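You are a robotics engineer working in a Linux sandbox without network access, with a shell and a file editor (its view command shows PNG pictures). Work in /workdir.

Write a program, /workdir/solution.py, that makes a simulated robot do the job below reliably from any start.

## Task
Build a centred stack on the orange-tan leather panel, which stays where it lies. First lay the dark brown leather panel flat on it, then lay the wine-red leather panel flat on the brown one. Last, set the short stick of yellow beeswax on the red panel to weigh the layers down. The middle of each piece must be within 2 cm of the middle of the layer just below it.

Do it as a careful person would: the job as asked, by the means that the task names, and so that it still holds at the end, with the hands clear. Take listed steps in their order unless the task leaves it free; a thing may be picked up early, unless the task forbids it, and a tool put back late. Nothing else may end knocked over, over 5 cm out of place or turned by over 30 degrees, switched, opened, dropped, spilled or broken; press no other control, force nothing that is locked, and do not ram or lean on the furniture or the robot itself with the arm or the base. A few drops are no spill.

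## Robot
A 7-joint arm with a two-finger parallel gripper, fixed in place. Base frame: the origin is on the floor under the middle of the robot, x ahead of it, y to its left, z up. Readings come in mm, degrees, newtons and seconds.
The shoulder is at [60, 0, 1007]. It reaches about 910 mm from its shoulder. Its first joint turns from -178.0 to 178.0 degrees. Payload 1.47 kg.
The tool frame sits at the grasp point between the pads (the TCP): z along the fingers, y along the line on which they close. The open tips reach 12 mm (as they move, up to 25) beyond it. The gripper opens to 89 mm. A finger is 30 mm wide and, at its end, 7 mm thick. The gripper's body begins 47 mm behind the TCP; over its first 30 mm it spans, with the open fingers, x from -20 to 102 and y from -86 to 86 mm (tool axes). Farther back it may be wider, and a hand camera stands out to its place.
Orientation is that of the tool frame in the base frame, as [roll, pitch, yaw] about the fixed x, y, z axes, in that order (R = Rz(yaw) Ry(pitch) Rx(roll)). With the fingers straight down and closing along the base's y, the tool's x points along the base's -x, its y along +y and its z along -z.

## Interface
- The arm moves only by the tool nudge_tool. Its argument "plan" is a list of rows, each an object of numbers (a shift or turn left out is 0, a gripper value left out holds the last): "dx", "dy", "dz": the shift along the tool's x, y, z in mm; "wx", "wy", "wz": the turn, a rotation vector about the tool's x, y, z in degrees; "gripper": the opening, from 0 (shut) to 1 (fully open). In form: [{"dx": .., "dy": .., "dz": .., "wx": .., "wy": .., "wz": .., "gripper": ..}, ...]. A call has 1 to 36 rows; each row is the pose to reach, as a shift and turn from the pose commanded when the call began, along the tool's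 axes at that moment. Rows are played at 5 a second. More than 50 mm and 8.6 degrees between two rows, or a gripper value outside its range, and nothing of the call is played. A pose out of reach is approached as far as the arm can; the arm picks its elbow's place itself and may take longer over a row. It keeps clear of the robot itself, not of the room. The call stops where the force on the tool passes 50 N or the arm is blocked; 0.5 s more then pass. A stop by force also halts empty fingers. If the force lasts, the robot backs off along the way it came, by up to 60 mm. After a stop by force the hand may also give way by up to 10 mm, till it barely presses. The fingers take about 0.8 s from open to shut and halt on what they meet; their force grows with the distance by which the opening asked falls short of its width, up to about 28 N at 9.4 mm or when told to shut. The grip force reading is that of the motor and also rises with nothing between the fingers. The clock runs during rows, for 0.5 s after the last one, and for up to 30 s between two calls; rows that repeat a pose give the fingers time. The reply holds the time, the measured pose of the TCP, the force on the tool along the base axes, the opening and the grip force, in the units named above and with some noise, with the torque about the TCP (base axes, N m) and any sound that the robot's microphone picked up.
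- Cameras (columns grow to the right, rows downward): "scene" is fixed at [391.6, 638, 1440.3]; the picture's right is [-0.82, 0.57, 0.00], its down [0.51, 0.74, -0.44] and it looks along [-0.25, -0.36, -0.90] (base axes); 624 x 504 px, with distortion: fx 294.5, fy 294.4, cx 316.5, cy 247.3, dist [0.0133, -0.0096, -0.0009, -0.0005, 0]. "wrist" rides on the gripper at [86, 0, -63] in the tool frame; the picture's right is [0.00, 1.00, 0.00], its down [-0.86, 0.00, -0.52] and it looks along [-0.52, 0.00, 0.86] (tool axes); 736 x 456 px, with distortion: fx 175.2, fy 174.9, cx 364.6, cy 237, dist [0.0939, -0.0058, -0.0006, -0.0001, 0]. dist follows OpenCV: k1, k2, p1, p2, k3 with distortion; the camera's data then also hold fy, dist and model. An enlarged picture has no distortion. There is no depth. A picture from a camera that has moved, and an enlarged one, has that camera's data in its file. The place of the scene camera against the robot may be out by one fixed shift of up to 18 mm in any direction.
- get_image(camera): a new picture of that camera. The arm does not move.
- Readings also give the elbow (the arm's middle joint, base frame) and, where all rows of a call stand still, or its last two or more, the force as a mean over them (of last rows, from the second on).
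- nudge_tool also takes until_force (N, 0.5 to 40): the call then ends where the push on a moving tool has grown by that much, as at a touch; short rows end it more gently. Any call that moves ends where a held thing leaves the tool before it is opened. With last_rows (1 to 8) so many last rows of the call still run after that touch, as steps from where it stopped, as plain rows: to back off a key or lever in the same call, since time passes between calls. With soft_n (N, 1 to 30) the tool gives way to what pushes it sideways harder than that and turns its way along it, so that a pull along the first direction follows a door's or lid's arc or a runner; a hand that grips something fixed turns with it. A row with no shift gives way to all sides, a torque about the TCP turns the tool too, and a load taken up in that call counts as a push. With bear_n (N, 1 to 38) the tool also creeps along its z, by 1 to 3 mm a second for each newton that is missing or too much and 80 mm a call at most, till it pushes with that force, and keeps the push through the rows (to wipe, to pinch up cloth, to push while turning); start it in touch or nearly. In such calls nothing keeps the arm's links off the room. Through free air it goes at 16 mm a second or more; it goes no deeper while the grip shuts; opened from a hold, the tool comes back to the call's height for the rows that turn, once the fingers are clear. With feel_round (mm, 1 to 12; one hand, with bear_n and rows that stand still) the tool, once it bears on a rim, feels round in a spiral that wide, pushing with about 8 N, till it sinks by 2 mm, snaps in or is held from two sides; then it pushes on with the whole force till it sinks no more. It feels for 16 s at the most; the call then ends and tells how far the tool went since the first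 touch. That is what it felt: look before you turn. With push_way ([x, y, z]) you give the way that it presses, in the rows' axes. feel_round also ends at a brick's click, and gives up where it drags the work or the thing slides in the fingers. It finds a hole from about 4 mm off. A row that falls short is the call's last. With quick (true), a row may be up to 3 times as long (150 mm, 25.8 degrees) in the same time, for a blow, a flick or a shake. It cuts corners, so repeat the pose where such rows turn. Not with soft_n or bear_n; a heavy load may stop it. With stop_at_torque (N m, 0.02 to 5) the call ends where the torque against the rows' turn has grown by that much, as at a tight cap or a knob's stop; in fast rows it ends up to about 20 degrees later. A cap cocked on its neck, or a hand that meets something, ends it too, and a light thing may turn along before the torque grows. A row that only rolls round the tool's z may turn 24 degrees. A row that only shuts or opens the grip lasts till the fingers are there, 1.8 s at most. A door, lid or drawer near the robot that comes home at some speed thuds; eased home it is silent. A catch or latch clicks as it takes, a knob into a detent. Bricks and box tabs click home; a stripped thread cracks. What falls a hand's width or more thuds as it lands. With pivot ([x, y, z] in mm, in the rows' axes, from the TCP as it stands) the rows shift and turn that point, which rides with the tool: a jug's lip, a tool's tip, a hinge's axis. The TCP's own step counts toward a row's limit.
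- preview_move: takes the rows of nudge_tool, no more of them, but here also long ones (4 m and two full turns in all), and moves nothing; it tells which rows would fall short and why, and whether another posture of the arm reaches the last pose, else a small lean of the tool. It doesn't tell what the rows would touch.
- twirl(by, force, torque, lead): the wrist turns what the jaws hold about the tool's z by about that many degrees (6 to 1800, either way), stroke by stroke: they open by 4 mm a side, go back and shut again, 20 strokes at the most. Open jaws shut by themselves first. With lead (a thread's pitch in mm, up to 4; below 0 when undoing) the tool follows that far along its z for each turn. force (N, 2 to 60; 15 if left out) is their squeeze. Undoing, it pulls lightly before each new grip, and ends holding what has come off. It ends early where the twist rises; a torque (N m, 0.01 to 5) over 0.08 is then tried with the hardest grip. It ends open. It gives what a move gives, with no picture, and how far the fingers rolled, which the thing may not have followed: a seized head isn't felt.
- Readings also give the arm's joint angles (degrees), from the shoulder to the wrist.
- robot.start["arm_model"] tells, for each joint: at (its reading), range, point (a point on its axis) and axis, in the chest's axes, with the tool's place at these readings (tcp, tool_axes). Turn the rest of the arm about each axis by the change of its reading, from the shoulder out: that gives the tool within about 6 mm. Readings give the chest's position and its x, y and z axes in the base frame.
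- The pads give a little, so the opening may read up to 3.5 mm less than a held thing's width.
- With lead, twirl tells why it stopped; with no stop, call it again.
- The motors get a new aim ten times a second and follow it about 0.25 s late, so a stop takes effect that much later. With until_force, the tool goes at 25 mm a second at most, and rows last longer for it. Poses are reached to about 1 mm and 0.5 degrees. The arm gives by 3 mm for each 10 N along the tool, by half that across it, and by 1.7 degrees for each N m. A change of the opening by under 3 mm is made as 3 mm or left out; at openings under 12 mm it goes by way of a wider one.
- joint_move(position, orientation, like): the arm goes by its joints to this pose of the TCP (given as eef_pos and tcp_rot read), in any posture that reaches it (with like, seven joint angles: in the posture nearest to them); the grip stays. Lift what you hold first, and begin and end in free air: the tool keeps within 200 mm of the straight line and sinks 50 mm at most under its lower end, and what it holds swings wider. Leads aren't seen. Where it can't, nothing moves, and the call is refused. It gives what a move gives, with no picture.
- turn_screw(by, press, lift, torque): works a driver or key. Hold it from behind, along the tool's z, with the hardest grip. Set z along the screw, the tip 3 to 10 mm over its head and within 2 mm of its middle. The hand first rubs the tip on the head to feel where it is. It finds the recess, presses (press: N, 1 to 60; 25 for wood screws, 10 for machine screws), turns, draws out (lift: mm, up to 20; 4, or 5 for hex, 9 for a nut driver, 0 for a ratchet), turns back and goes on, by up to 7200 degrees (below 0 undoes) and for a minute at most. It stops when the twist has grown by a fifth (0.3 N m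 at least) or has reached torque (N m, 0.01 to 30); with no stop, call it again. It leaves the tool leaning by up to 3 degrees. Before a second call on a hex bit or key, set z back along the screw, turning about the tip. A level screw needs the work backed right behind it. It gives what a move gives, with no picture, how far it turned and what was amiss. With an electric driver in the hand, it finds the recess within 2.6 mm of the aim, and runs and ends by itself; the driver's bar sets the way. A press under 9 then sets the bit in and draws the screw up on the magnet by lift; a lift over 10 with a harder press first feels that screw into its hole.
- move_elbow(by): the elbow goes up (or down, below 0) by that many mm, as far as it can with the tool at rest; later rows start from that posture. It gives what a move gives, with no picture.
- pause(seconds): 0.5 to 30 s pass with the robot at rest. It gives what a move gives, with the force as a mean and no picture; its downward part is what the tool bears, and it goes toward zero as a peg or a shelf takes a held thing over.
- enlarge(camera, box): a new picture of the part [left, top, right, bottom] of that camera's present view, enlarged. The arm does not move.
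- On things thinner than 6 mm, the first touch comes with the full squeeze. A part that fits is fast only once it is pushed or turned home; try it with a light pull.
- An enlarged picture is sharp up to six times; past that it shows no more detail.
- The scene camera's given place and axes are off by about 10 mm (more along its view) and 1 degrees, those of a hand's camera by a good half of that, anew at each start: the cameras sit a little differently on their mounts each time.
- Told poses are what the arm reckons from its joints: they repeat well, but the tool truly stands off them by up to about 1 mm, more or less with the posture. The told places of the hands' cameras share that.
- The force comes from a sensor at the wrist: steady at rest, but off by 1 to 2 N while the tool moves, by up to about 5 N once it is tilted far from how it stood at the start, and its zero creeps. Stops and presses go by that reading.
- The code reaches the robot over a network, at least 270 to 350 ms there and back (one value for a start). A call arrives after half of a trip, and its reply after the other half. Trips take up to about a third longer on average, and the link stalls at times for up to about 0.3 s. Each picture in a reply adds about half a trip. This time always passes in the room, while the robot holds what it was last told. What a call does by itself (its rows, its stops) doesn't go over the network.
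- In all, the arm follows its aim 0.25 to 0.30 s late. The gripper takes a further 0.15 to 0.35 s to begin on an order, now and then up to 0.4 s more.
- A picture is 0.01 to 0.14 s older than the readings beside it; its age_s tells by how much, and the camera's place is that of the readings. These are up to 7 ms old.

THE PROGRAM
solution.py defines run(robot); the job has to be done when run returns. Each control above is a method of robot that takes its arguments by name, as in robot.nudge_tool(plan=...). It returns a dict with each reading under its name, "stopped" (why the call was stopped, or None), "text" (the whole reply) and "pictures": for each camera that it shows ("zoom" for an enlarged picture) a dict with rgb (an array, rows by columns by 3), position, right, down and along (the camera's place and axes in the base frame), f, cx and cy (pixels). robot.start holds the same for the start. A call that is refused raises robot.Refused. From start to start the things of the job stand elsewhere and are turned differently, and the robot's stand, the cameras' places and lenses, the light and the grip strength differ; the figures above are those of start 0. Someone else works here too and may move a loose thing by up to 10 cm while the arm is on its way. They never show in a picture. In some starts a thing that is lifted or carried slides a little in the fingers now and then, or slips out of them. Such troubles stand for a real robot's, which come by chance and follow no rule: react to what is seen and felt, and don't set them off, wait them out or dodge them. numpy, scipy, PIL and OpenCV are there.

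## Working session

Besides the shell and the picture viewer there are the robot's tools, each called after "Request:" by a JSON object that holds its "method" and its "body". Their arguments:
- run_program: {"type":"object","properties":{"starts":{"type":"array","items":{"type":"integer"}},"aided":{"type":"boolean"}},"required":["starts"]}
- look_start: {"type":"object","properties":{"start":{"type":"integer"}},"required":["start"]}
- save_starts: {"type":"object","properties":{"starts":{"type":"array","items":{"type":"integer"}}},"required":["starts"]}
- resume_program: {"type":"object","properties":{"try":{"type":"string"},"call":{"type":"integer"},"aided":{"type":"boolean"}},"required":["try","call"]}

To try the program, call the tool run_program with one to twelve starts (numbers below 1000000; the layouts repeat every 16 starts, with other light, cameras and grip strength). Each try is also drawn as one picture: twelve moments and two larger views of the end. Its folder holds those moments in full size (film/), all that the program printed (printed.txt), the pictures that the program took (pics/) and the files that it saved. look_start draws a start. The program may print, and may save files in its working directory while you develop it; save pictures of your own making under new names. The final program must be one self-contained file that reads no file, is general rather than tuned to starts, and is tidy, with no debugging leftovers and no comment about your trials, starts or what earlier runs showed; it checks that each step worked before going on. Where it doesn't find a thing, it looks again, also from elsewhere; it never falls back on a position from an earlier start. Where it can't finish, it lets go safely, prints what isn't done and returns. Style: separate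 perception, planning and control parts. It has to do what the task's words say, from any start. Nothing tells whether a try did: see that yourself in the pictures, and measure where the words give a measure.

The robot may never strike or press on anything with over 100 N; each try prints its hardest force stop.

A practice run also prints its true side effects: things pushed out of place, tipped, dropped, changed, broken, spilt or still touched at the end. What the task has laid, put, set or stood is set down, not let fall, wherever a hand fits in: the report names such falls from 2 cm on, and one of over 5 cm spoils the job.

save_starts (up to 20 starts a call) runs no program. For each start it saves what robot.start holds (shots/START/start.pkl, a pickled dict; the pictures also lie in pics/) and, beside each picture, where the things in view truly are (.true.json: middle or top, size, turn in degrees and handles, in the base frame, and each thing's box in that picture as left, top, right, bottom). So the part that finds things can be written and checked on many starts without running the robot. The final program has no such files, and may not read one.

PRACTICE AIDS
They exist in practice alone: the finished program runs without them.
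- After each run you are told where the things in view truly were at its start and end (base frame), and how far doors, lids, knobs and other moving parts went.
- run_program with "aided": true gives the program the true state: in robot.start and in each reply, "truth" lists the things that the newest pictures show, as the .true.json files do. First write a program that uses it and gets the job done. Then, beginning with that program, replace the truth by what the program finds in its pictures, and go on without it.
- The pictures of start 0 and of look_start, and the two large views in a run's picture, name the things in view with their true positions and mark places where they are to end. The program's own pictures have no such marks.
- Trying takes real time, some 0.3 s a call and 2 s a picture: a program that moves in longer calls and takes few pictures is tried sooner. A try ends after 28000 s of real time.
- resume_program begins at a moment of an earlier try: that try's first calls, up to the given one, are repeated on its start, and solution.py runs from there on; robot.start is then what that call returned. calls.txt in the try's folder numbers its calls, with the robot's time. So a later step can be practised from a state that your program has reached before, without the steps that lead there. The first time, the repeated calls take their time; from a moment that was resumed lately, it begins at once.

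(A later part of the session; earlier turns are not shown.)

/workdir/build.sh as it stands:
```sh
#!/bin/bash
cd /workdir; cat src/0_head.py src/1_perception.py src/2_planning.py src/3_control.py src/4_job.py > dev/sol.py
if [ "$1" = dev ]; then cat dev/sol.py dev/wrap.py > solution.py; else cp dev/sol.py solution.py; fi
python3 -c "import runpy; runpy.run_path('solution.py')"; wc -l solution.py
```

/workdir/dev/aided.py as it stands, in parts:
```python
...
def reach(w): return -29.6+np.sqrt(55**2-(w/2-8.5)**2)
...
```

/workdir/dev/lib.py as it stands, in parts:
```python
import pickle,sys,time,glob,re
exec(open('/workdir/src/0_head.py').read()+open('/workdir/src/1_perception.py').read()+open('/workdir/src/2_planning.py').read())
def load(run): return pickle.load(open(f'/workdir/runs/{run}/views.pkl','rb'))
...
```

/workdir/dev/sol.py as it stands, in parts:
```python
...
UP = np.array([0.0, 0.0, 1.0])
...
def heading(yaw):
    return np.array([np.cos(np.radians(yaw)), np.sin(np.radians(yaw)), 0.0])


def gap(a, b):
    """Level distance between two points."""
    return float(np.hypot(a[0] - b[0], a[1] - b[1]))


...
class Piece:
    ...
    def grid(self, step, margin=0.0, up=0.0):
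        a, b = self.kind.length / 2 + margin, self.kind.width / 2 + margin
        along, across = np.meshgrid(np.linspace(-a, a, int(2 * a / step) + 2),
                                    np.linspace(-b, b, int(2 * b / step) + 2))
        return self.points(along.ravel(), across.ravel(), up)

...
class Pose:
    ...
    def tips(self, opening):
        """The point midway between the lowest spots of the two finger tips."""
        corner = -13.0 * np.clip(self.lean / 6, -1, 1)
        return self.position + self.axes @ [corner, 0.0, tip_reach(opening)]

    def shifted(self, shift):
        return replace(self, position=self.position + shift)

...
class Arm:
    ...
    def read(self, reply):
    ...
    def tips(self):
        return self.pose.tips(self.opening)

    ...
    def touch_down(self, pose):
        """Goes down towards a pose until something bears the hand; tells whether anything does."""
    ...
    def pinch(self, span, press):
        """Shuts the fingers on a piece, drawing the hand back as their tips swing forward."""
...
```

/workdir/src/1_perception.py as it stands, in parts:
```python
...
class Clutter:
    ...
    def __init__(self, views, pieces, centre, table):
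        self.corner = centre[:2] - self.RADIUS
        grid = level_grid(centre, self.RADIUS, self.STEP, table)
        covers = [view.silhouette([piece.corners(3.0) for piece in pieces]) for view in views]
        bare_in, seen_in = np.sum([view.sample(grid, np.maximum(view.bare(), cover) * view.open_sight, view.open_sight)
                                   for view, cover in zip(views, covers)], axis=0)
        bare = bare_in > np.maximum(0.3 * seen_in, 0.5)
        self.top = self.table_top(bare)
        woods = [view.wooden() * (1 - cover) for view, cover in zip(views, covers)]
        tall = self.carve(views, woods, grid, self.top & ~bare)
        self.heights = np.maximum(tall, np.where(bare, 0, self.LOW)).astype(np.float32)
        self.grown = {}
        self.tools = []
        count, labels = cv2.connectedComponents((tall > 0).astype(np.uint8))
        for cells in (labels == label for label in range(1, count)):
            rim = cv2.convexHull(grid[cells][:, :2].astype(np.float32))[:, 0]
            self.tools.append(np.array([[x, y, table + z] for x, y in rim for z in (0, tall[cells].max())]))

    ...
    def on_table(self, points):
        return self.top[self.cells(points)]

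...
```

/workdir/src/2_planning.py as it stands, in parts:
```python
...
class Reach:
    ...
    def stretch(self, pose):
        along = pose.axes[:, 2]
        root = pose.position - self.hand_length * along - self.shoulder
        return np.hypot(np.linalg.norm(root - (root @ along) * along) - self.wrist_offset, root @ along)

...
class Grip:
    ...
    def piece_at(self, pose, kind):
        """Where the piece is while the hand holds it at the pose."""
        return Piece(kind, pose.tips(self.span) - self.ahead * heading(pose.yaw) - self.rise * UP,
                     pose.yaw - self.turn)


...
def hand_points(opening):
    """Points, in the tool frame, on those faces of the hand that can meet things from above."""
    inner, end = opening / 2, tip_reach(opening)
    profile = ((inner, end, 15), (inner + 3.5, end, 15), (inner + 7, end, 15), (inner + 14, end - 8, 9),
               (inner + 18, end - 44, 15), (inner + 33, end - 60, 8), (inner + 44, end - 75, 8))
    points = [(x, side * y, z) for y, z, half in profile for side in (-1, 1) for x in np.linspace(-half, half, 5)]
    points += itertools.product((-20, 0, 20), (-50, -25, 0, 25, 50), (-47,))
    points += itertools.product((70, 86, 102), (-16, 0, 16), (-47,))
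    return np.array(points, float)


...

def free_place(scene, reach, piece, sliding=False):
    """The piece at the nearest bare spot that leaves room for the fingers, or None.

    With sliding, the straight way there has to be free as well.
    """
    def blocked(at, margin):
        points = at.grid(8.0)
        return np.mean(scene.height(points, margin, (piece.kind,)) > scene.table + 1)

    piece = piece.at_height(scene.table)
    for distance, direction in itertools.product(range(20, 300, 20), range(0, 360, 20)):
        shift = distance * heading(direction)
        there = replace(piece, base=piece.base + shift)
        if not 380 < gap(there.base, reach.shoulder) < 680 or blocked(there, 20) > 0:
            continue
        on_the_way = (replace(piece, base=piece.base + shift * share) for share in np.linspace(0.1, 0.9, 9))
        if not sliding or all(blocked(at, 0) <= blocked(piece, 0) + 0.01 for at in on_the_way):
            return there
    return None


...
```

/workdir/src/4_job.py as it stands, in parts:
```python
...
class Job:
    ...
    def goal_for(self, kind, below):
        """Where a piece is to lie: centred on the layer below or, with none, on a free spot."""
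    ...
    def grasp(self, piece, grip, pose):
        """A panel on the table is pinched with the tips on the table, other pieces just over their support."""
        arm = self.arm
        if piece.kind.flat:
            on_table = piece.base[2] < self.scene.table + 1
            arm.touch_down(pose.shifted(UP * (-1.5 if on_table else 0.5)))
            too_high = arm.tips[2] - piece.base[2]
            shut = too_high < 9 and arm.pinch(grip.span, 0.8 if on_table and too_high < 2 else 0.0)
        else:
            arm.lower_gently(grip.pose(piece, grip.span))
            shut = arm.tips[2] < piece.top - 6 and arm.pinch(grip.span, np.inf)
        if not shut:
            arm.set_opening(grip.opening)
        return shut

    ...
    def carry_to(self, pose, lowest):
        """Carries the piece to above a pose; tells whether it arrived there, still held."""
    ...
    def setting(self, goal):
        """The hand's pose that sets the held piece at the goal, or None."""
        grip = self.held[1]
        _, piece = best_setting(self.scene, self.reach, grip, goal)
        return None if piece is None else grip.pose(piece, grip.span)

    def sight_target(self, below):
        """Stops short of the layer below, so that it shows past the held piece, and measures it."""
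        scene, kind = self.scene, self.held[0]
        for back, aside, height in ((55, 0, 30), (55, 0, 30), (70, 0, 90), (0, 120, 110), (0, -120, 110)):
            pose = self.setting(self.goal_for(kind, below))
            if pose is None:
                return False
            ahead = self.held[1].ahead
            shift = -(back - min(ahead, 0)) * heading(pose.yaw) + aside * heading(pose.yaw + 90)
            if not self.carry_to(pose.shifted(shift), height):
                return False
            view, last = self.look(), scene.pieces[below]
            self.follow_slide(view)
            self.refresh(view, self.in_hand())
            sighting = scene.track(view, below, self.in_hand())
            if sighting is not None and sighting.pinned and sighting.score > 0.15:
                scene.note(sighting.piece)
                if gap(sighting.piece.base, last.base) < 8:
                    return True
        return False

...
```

View /workdir/pics/a.png

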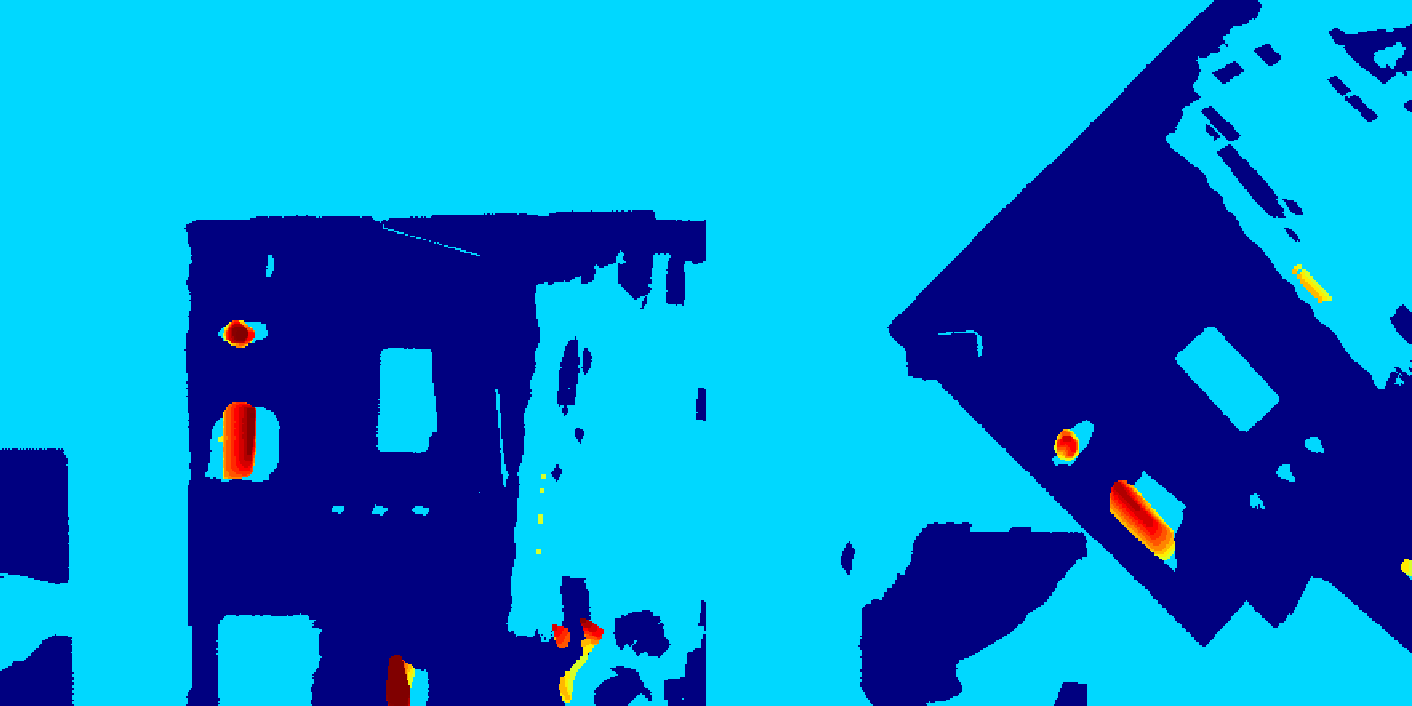

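```bash
cd /workdir; python3 - <<'E'
def sub(p,a,b):
    s=open(p).read(); assert s.count(a)==1,(p,a,s.count(a)); open(p,'w').write(s.replace(a,b))
sub('src/1_perception.py','''        bare = bare_in > np.maximum(0.3 * seen_in, 0.5)
''','''        bare = (bare_in > np.maximum(0.3 * seen_in, 0.5)).astype(np.uint8)
        bare = cv2.morphologyEx(bare, cv2.MORPH_CLOSE, np.ones((3, 3), np.uint8)) > 0
''')
sub('src/2_planning.py','''    profile = ((inner, end, 15), (inner + 3.5, end, 15), (inner + 7, end, 15), (inner + 14, end - 8, 9),
               (inner + 18, end - 44, 15), (inner + 33, end - 60, 8), (inner + 44, end - 75, 8))
    points = [(x, side * y, z) for y, z, half in profile for side in (-1, 1) for x in np.linspace(-half, half, 5)]
''','''    profile = ((inner, end, 15), (inner + 4.5, end, 15), (inner + 9, end, 15), (inner + 14, end - 8, 9),
               (inner + 18, end - 44, 15), (inner + 33, end - 60, 8), (inner + 44, end - 75, 8))
    points = [(x, side * y, z) for y, z, half in profile for side in (-1, 1) for x in np.linspace(-half, half, 7)]
''')
sub('src/4_job.py','''            arm.touch_down(pose.shifted(UP * (-1.5 if on_table else 0.5)))
            too_high = arm.tips[2] - piece.base[2]
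            shut = too_high < 9 and arm.pinch(grip.span, 0.8 if on_table and too_high < 2 else 0.0)
''','''            arm.touch_down(pose.shifted(UP * (-4.0 if on_table else 1.0)))
            too_high = max(0.0, arm.tips[2] - piece.base[2])
            allowed = 9.0 if self.failed_grips[piece.kind] or not on_table else 1.6
            shut = too_high < allowed and arm.pinch(grip.span, 0.8 + too_high if on_table else 0.0)
''')
sub('src/4_job.py','''        """Stops short of the layer below, so that it shows past the held piece, and measures it."""
        scene, kind = self.scene, self.held[0]
        for back, aside, height in ((55, 0, 30), (55, 0, 30), (70, 0, 90), (0, 120, 110), (0, -120, 110)):
            pose = self.setting(self.goal_for(kind, below))
            if pose is None:
                return False
            ahead = self.held[1].ahead
            shift = -(back - min(ahead, 0)) * heading(pose.yaw) + aside * heading(pose.yaw + 90)
            if not self.carry_to(pose.shifted(shift), height):
                return False
''','''        """Stops beside the layer below, so that it shows past the held piece, and measures it."""
        scene, kind = self.scene, self.held[0]
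        for height, side in ((30, 1), (30, 1), (30, -1), (90, 1), (90, -1)):
            pose = self.setting(self.goal_for(kind, below))
            if pose is None:
                return False
            stop = sighting_stop(scene, self.reach, self.held[1], kind, self.arm.pose, pose, side)
            if not self.carry_to(stop, height):
                return False
''')
sub('src/2_planning.py','''def free_place(''','''def sighting_stop(scene, reach, grip, kind, start, setting, side):
    """A pose beside the setting: on the cheaper side to get to or, with side below 0, on the other."""
    def cost(stop):
        piece = grip.piece_at(stop, kind)
        under = scene.height(piece.grid(12.0), 20, (kind,)).max() - scene.table
        return (gap(start.position, stop.position) + 4 * max(under, 16) + 300 * ~scene.clutter.on_table(piece.base)
                + 3 * max(0.0, reach.stretch(stop) - reach.limit))

    middle = setting.shifted(-grip.ahead * heading(setting.yaw)) if kind.flat else setting
    aside = (85 if kind.flat else 60) * heading(setting.yaw + 90)
    return sorted((middle.shifted(aside), middle.shifted(-aside)), key=cost)[side < 0]


def free_place(''')
E
cat >> dev/lib.py <<'E'
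def sub(p,a,b):
    p='/workdir/src/'+p; s=open(p).read(); assert s.count(a)==1,(p,a,s.count(a)); open(p,'w').write(s.replace(a,b))
E
cat > dev/sub.py <<'E'
import glob
def sub(n,a,b):
    p=glob.glob(f'/workdir/src/{n}_*.py')[0]; s=open(p).read(); assert s.count(a)==1,(p,a,s.count(a)); open(p,'w').write(s.replace(a,b))
E
cat > dev/brief.sh <<'E'
#!/bin/bash
# brief view of a log
grep -E "NOTE|REFUSED|PREVIEW|SOUND|< (pick|deliver|grasp|sight_target|hover) (False|None)|> (search|slide_clear|let_go_here)|< approach|^> map_table|< survey" /workdir/runs/$1/log.txt | sed -E 's/ tips=\[[^]]*\] w=[0-9.]+//; s/; the commanded pose is now the measured one//' | awk '/< approach/{print $1,$2,$3,$4,$5,$6,$7,$8,$9,$NF; next}{print}' | cut -c1-190
E
chmod +x dev/brief.sh; ./build.sh dev
```

```text
1411 solution.py
```

Request:
{"method": "run_program", "body": {"starts": [0,1,2,4], "aided": true}}

```text
start 0: the program ran to its end; ended at 153 s after 80 calls; force stops 0; side effects: none; picture: runs/011_start0/film.png
truly, at the start (base frame, mm): stiff leather panel middle [496.0, 363.0, 761.0], turned 176.0 degrees; stiff leather panel middle [607.0, 440.0, 761.0], turned -106.0 degrees; stiff leather panel middle [669.0, 235.0, 761.0], turned -175.0 degrees; beeswax block middle [382.0, 441.0, 770.0], turned -8.0 degrees; felt dauber middle [385.0, 362.0, 787.0], turned 180.0 degrees; nail brush middle [385.0, 232.0, 777.0], turned -90.0 degrees
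truly, at the end (base frame, mm): stiff leather panel middle [610.0, 441.0, 764.0], turned 74.0 degrees; stiff leather panel middle [607.0, 440.0, 761.0], turned -106.0 degrees; stiff leather panel middle [613.0, 442.0, 767.0], turned 74.0 degrees; beeswax block middle [613.0, 443.0, 779.0], turned -16.0 degrees; zip tape middle [759.0, 391.0, 762.0], turned to 0.0 degrees (shut 0.0, open 100.0); stiff leather panel middle [585.0, 282.0, 761.0], turned 178.0 degrees; zip slider middle [759.0, 388.0, 762.0], slid to -0.0 (shut 0.0, open 312.0); zip pull middle [759.0, 376.0, 765.0], turned to -0.0 degrees (shut 0.0, open 165.0); zip tape middle [791.0, 414.0, 764.0], turned to 0.0 degrees (shut 0.0, open 100.0); zip tape middle [756.0, 330.0, 761.0], turned to 0.0 degrees (shut 0.0, open 100.0); zip tape middle [789.0, 346.0, 763.0], turned to -0.0 degrees (shut 0.0, open 100.0); zip pull middle [814.0, 434.0, 765.0], turned to -0.0 degrees (shut 0.0, open 165.0); zip slider middle [813.0, 424.0, 762.0], slid to -0.0 (shut 0.0, open 364.0); zip tape middle [815.0, 409.0, 763.0], turned to -0.0 degrees (shut 0.0, open 100.0); zip tape middle [749.0, 271.0, 762.0], turned to -0.0 degrees (shut 0.0, open 100.0); zip tape middle [811.0, 349.0, 762.0], turned to 0.0 degrees (shut 0.0, open 100.0)
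truly, parts that move: zip tape turns from 0 (shut) to 100 (open) degrees: 0 at the start, 0 to 0 on the way, 0 at the end; zip pull turns from 0 (shut) to 165 (open) degrees: -0 at the start, -0 to -0 on the way, -0 at the end; zip slider slides from 0 (shut) to 312 (open) mm: -0 at the start, -0 to -0 on the way, -0 at the end; zip tape turns from 0 (shut) to 100 (open) degrees: 0 at the start, 0 to 0 on the way, 0 at the end; zip tape turns from 0 (shut) to 100 (open) degrees: -0 at the start, -0 to -0 on the way, -0 at the end; zip tape turns from 0 (shut) to 100 (open) degrees: -0 at the start, -0 to -0 on the way, -0 at the end; zip tape turns from 0 (shut) to 100 (open) degrees: 0 at the start, 0 to 0 on the way, 0 at the end; zip tape turns from 0 (shut) to 100 (open) degrees: -0 at the start, -0 to -0 on the way, -0 at the end
The brown panel lies 2 mm off the middle of the orange panel.
The red panel lies 4 mm off the middle of the brown panel.
The beeswax lies 2 mm off the middle of the red panel.

start 1: the program ran to its end; ended at 184 s after 106 calls; force stops 0; side effects: none; picture: runs/011_start1/film.png
truly, at the start (base frame, mm): stiff leather panel middle [144.0, 556.0, 761.0], turned -139.0 degrees; stiff leather panel middle [245.0, 693.0, 761.0], turned -132.0 degrees; stiff leather panel middle [377.0, 559.0, 761.0], turned -130.0 degrees; beeswax block middle [30.0, 528.0, 770.0], turned -124.0 degrees; felt dauber middle [186.0, 359.0, 787.0], turned -135.0 degrees
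truly, at the end (base frame, mm): stiff leather panel middle [246.0, 693.0, 764.0], turned -132.0 degrees; stiff leather panel middle [245.0, 693.0, 761.0], turned -132.0 degrees; stiff leather panel middle [248.0, 693.0, 767.0], turned -131.0 degrees; beeswax block middle [250.0, 693.0, 779.0], turned -61.0 degrees; zip pull middle [305.0, 768.0, 765.0], turned to -0.0 degrees (shut 0.0, open 165.0); zip slider middle [298.0, 776.0, 762.0], slid to -0.0 (shut 0.0, open 312.0); zip tape middle [295.0, 778.0, 762.0], turned to 0.0 degrees (shut 0.0, open 100.0); zip tape middle [336.0, 733.0, 761.0], turned to 0.0 degrees (shut 0.0, open 100.0); zip tape middle [349.0, 767.0, 763.0], turned to -0.0 degrees (shut 0.0, open 100.0); zip tape middle [301.0, 817.0, 764.0], turned to 0.0 degrees (shut 0.0, open 100.0); zip tape middle [373.0, 686.0, 762.0], turned to -0.0 degrees (shut 0.0, open 100.0); zip tape middle [361.0, 785.0, 762.0], turned to 0.0 degrees (shut 0.0, open 100.0); fine metal zip middle [393.0, 722.0, 764.0], turned -135.0 degrees; zip tape middle [322.0, 831.0, 763.0], turned to -0.0 degrees (shut 0.0, open 100.0); zip slider middle [311.0, 839.0, 762.0], slid to -0.0 (shut 0.0, open 364.0); zip pull middle [303.0, 848.0, 765.0], turned to -0.0 degrees (shut 0.0, open 165.0)
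truly, parts that move: zip tape turns from 0 (shut) to 100 (open) degrees: 0 at the start, 0 to 0 on the way, 0 at the end; zip tape turns from 0 (shut) to 100 (open) degrees: 0 at the start, 0 to 0 on the way, 0 at the end; zip tape turns from 0 (shut) to 100 (open) degrees: -0 at the start, -0 to -0 on the way, -0 at the end; zip tape turns from 0 (shut) to 100 (open) degrees: -0 at the start, -0 to -0 on the way, -0 at the end; zip tape turns from 0 (shut) to 100 (open) degrees: 0 at the start, 0 to 0 on the way, 0 at the end; zip tape turns from 0 (shut) to 100 (open) degrees: 0 at the start, 0 to 0 on the way, 0 at the end; zip tape turns from 0 (shut) to 100 (open) degrees: -0 at the start, -0 to -0 on the way, -0 at the end; zip tape turns from 0 (shut) to 100 (open) degrees: -0 at the start, -0 to -0 on the way, -0 at the end
The brown panel lies 3 mm off the middle of the orange panel.
The red panel lies 2 mm off the middle of the brown panel.
The beeswax lies 2 mm off the middle of the red panel.

start 2: the program ran to its end; ended at 155 s after 81 calls; force stops 0; side effects: none; picture: runs/011_start2/film.png
truly, at the start (base frame, mm): stiff leather panel middle [186.0, 500.0, 761.0], turned -139.0 degrees; stiff leather panel middle [158.0, 747.0, 761.0], turned 117.0 degrees; stiff leather panel middle [432.0, 510.0, 761.0], turned -130.0 degrees; beeswax block middle [39.0, 556.0, 770.0], turned -118.0 degrees; felt dauber middle [124.0, 421.0, 787.0], turned -135.0 degrees; nail brush middle [216.0, 329.0, 777.0], turned -45.0 degrees; stiff leather panel middle [322.0, 506.0, 761.0], turned -137.0 degrees; empty bobbin middle [353.0, 354.0, 766.0], turned -55.0 degrees; empty bobbin middle [389.0, 389.0, 766.0], turned -95.0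 degrees; empty bobbin middle [424.0, 424.0, 766.0], turned -135.0 degrees; two-way coil zip middle [373.0, 674.0, 764.0], turned -135.0 degrees; zip tape middle [337.0, 721.0, 762.0], turned to -0.0 degrees (shut 0.0, open 100.0); zip tape middle [411.0, 628.0, 762.0], turned to 0.0 degrees (shut 0.0, open 100.0); zip tape middle [300.0, 768.0, 761.0], turned to 0.0 degrees (shut 0.0, open 100.0)
truly, at the end (base frame, mm): stiff leather panel middle [158.0, 747.0, 764.0], turned 116.0 degrees; stiff leather panel middle [158.0, 747.0, 761.0], turned 117.0 degrees; stiff leather panel middle [158.0, 747.0, 767.0], turned 116.0 degrees; beeswax block middle [159.0, 749.0, 779.0], turned -124.0 degrees; zip tape middle [259.0, 813.0, 762.0], turned to 0.0 degrees (shut 0.0, open 100.0); zip pull middle [270.0, 803.0, 765.0], turned to -0.0 degrees (shut 0.0, open 165.0); zip slider middle [262.0, 811.0, 762.0], slid to 0.0 (shut 0.0, open 312.0); zip tape middle [300.0, 768.0, 761.0], turned to 0.0 degrees (shut 0.0, open 100.0); zip tape middle [266.0, 852.0, 764.0], turned to 0.1 degrees (shut 0.0, open 100.0); zip tape middle [313.0, 803.0, 763.0], turned to -0.1 degrees (shut 0.0, open 100.0); zip pull middle [268.0, 883.0, 765.0], turned to -0.0 degrees (shut 0.0, open 165.0); zip slider middle [275.0, 875.0, 762.0], slid to 0.0 (shut 0.0, open 364.0); zip tape middle [286.0, 866.0, 763.0], turned to -0.0 degrees (shut 0.0, open 100.0); zip tape middle [326.0, 820.0, 762.0], turned to 0.0 degrees (shut 0.0, open 100.0); zip tape middle [337.0, 721.0, 762.0], turned to -0.0 degrees (shut 0.0, open 100.0); zip tape middle [293.0, 883.0, 761.0], turned to -0.0 degrees (shut 0.0, open 100.0)
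truly, parts that move: zip tape turns from 0 (shut) to 100 (open) degrees: -0 at the start, -0 to -0 on the way, -0 at the end; zip tape turns from 0 (shut) to 100 (open) degrees: 0 at the start, 0 to 0 on the way, 0 at the end; zip tape turns from 0 (shut) to 100 (open) degrees: 0 at the start, 0 to 0 on the way, 0 at the end; zip pull turns from 0 (shut) to 165 (open) degrees: -0 at the start, -0 to -0 on the way, -0 at the end; zip tape turns from 0 (shut) to 100 (open) degrees: 0 at the start, 0 to 0 on the way, 0 at the end; zip tape turns from 0 (shut) to 100 (open) degrees: -0.1 at the start, -0.2 to -0.1 on the way, -0.2 at the end; zip tape turns from 0 (shut) to 100 (open) degrees: -0 at the start, -0.1 to -0 on the way, -0.1 at the end; zip tape turns from 0 (shut) to 100 (open) degrees: -0 at the start, -0 to -0 on the way, -0 at the end
The brown panel lies 1 mm off the middle of the orange panel.
The red panel lies 1 mm off the middle of the brown panel.
The beeswax lies 0 mm off the middle of the red panel.

start 4: the program ran to its end; ended at 177 s after 94 calls; force stops 0; side effects: none; picture: runs/011_start4/film.png
truly, at the start (base frame, mm): stiff leather panel middle [207.0, 770.0, 761.0], turned -139.0 degrees; stiff leather panel middle [307.0, 669.0, 761.0], turned 75.0 degrees; stiff leather panel middle [254.0, 530.0, 761.0], turned -130.0 degrees; beeswax block middle [105.0, 587.0, 770.0], turned -177.0 degrees; felt dauber middle [204.0, 412.0, 787.0], turned -135.0 degrees; nail brush middle [296.0, 320.0, 777.0], turned -45.0 degrees
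truly, at the end (base frame, mm): stiff leather panel middle [307.0, 671.0, 767.0], turned 74.0 degrees; beeswax block middle [306.0, 671.0, 779.0], turned 165.0 degrees; zip tape middle [408.0, 721.0, 762.0], turned to -0.0 degrees (shut 0.0, open 100.0); zip tape middle [371.0, 768.0, 761.0], turned to 0.0 degrees (shut 0.0, open 100.0); zip pull middle [341.0, 803.0, 765.0], turned to -0.0 degrees (shut 0.0, open 165.0); zip slider middle [333.0, 811.0, 762.0], slid to -0.0 (shut 0.0, open 312.0); two-way coil zip middle [443.0, 674.0, 764.0], turned -135.0 degrees; zip tape middle [330.0, 813.0, 762.0], turned to 0.0 degrees (shut 0.0, open 100.0); fine metal zip middle [428.0, 758.0, 764.0], turned -135.0 degrees; zip tape middle [384.0, 803.0, 763.0], turned to -0.0 degrees (shut 0.0, open 100.0); zip pull middle [466.0, 709.0, 768.0], turned to -0.0 degrees (shut 0.0, open 165.0); zip tape middle [464.0, 708.0, 765.0], turned to -0.1 degrees (shut 0.0, open 100.0); zip slider middle [470.0, 704.0, 765.0], slid to 0.0 (shut 0.0, open 176.0); zip tape middle [438.0, 774.0, 762.0], turned to -0.0 degrees (shut 0.0, open 100.0); zip pull middle [476.0, 675.0, 765.0], turned to -0.0 degrees (shut 0.0, open 165.0); zip tape middle [397.0, 820.0, 762.0], turned to 0.0 degrees (shut 0.0, open 100.0)
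truly, parts that move: zip tape turns from 0 (shut) to 100 (open) degrees: 0 at the start, 0 to 0 on the way, 0 at the end; zip tape turns from 0 (shut) to 100 (open) degrees: 0 at the start, 0 to 0 on the way, 0 at the end; zip tape turns from 0 (shut) to 100 (open) degrees: -0 at the start, -0 to -0 on the way, -0 at the end; zip tape turns from 0 (shut) to 100 (open) degrees: -0 at the start, -0 to -0 on the way, -0 at the end; zip tape turns from 0 (shut) to 100 (open) degrees: 0 at the start, 0 to 0 on the way, 0 at the end; zip tape turns from 0 (shut) to 100 (open) degrees: 0 at the start, 0 to 0 on the way, 0 at the end; zip tape turns from 0 (shut) to 100 (open) degrees: -0 at the start, -0 to -0 on the way, -0 at the end; zip tape turns from 0 (shut) to 100 (open) degrees: -0.1 at the start, -0.1 to -0.1 on the way, -0.1 at the end
The brown panel lies 0 mm off the middle of the orange panel.
The red panel lies 0 mm off the middle of the brown panel.
The beeswax lies 4 mm off the middle of the red panel.
```

```bash
cd /workdir; for s in 0 1 2 4; do echo == $s; dev/brief.sh 011_start$s; done; ls runs/011_start1; cat runs/011_start1/printed.txt | head -20
```

```text
== 0
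< survey None t=40.8 ora(608.7,440.7,762.1,164) bro(496.9,363.4,762.1,86) red(670.8,234.9,762.1,95) bee(381.9,441.2,762.1,172) False 
< approach G(t0 s66 a0.0 b0 o76 l0) t=52.1 False
< approach G(t0 s66 a-10.0 b0 o76 l0) t=90.0 False
< approach G(t180 s40 a0.0 b0.0 o62 l0) t=125.6 False
== 1
< survey None t=41.8 ora(244.9,693.4,759.7,138) bro(145.1,556.1,759.7,131) red(377.7,560.2,759.7,140) bee(30.9,527.6,759.7,56) False 
< approach G(t0 s66 a0.0 b0 o76 l0) t=51.9 False
      NOTE nudge_tool stopped in row 6: the held thing left the tool [74.5, 43.6, 5.4, 80.7, -4.6, 55.9, -57.2]
  < sight_target False t=66.7 ora(244.9,693.4,759.7,138) red(377.7,560.2,759.7,140) bee(30.9,527.6,759.7,56) bro(189.1,629.1,759.7,138) False 
< deliver False t=66.7 
< approach G(t0 s66 a0.0 b0 o76 l0) t=72.7 False
< approach G(t0 s66 a0.0 b0 o76 l4) t=103.7 False
      NOTE nudge_tool stopped in row 5: the held thing left the tool [57.7, 42.8, 9.3, 82.8, -3.2, 54.1, -73.4]
  < sight_target False t=117.6 ora(245.1,694.1,759.7,138) bee(30.9,527.6,759.7,56) bro(246.9,694.0,762.7,138) red(328.6,578.7,759.7,140) False 
< deliver False t=117.6 
< approach G(t0 s66 a0.0 b0 o76 l0) t=122.8 False
< approach G(t0 s40 a0.0 b0.0 o62 l8) t=155.4 False
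== 2
< survey None t=43.0 ora(158.3,747.7,759.4,27) bro(186.2,500.5,759.4,131) red(432.3,509.8,759.4,140) bee(39.8,555.3,759.4,62) False 
< approach G(t0 s66 a0.0 b0 o76 l24) t=57.7 False
< approach G(t0 s66 a0.0 b0 o74 l24) t=92.7 False
< approach G(t0 s40 a0.0 b0.0 o62 l16) t=128.0 False
== 4
< survey None t=40.7 ora(306.4,669.2,760.6,165) bro(206.3,770.9,760.6,131) red(253.8,530.5,760.6,140) bee(103.8,586.6,760.6,3) False 
< approach G(t0 s66 a0.0 b0 o76 l32) t=52.4 False
< approach G(t0 s66 a0.0 b0 o76 l0) t=91.2 False
< approach G(t90 s60 a0.0 b0.0 o82 l4) t=128.7 False
      NOTE nudge_tool stopped in row 5: the held thing left the tool [80.4, 27.7, -1.1, 106.9, 2.2, 41.4, -10.5]
  < sight_target False t=141.9 ora(306.3,670.5,760.6,165) bro(306.2,670.9,763.6,-16) red(306.8,671.6,766.6,-16) bee(162.0,557.1,760.6,-2) False 
< deliver False t=141.9 
< approach G(t90 s60 a0.0 b0.0 o82 l4) t=147.2 False
calls.txt
film
film.png
log.txt
pics
printed.txt
solution.py
views.pkl
The brown panel lies 3 mm off the middle of the orange panel.
The red panel lies 2 mm off the middle of the brown panel.
The beeswax lies 2 mm off the middle of the red panel.
```

View /workdir/runs/011_start4/film.png

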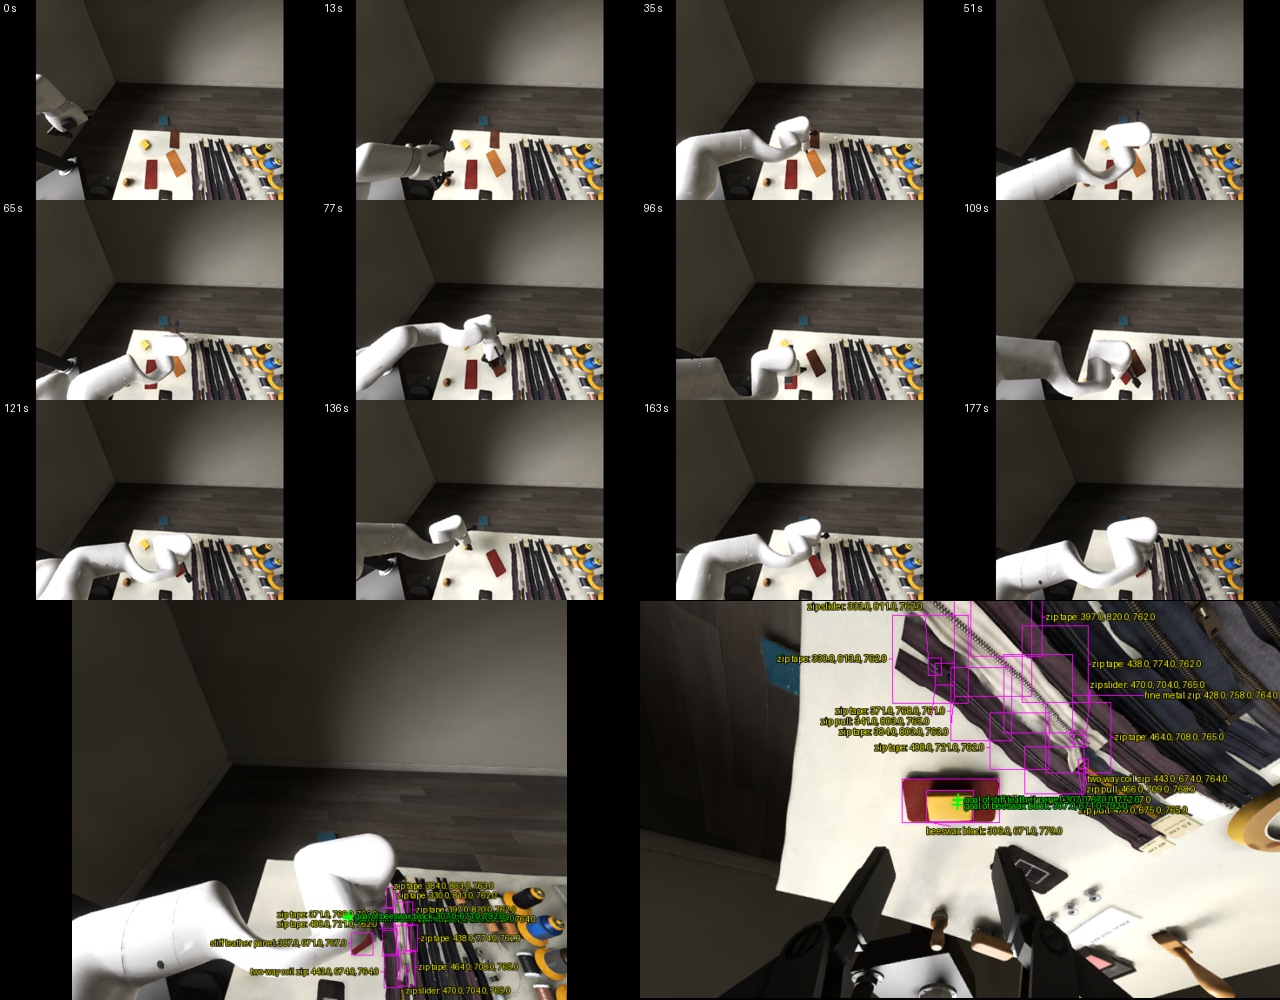

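```bash
cd /workdir; grep -A2 "> feel_for" runs/011_start{0,1,2,4}/log.txt | grep "<"; grep -h "< touch_down" runs/011_start0/log.txt; python3 - <<'E'
import json,glob
for s in (0,1,2,3,4):
  for f in glob.glob(f'shots/{s}/pics/*scene.true.json'):
    d=json.load(open(f)); d=d if isinstance(d,list) else d.get('things',d)
    print(s,[t for t in d if 'card' in t['name']])
E
```

```text
runs/011_start0/log.txt-    < touch_down True t=39.0 tips=[472.2, 91.9, 762.1] w=19.5 
runs/011_start1/log.txt-    < touch_down True t=40.0 tips=[253.1, 473.4, 759.7] w=19.6 
runs/011_start2/log.txt-    < touch_down True t=40.9 tips=[228.0, 612.8, 759.4] w=20.3 
runs/011_start4/log.txt-    < touch_down True t=38.8 tips=[194.8, 661.2, 760.6] w=19.6 
    < touch_down True t=39.0 tips=[472.2, 91.9, 762.1] w=19.5 
    < touch_down True t=62.1 tips=[497.6, 363.1, 760.3] w=76.4 
  < touch_down True t=80.5 tips=[611.7, 440.4, 763.1] w=66.0 
    < touch_down True t=99.6 tips=[670.8, 224.9, 760.1] w=75.1 
  < touch_down True t=117.3 tips=[604.0, 444.0, 766.0] w=66.0 
  < touch_down True t=149.2 tips=[613.5, 443.0, 774.6] w=40.0 
0 []
1 []
2 []
3 [{'name': 'job card', 'centre': [465.0, 217.0, 761.0], 'size': [127.0, 76.0, 2.0], 'yaw': -131.0, 'tilt': 0, 'foot_top_z': [760.0, 762.0], 'box': [196, 176, 252, 212]}]
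4 []
```

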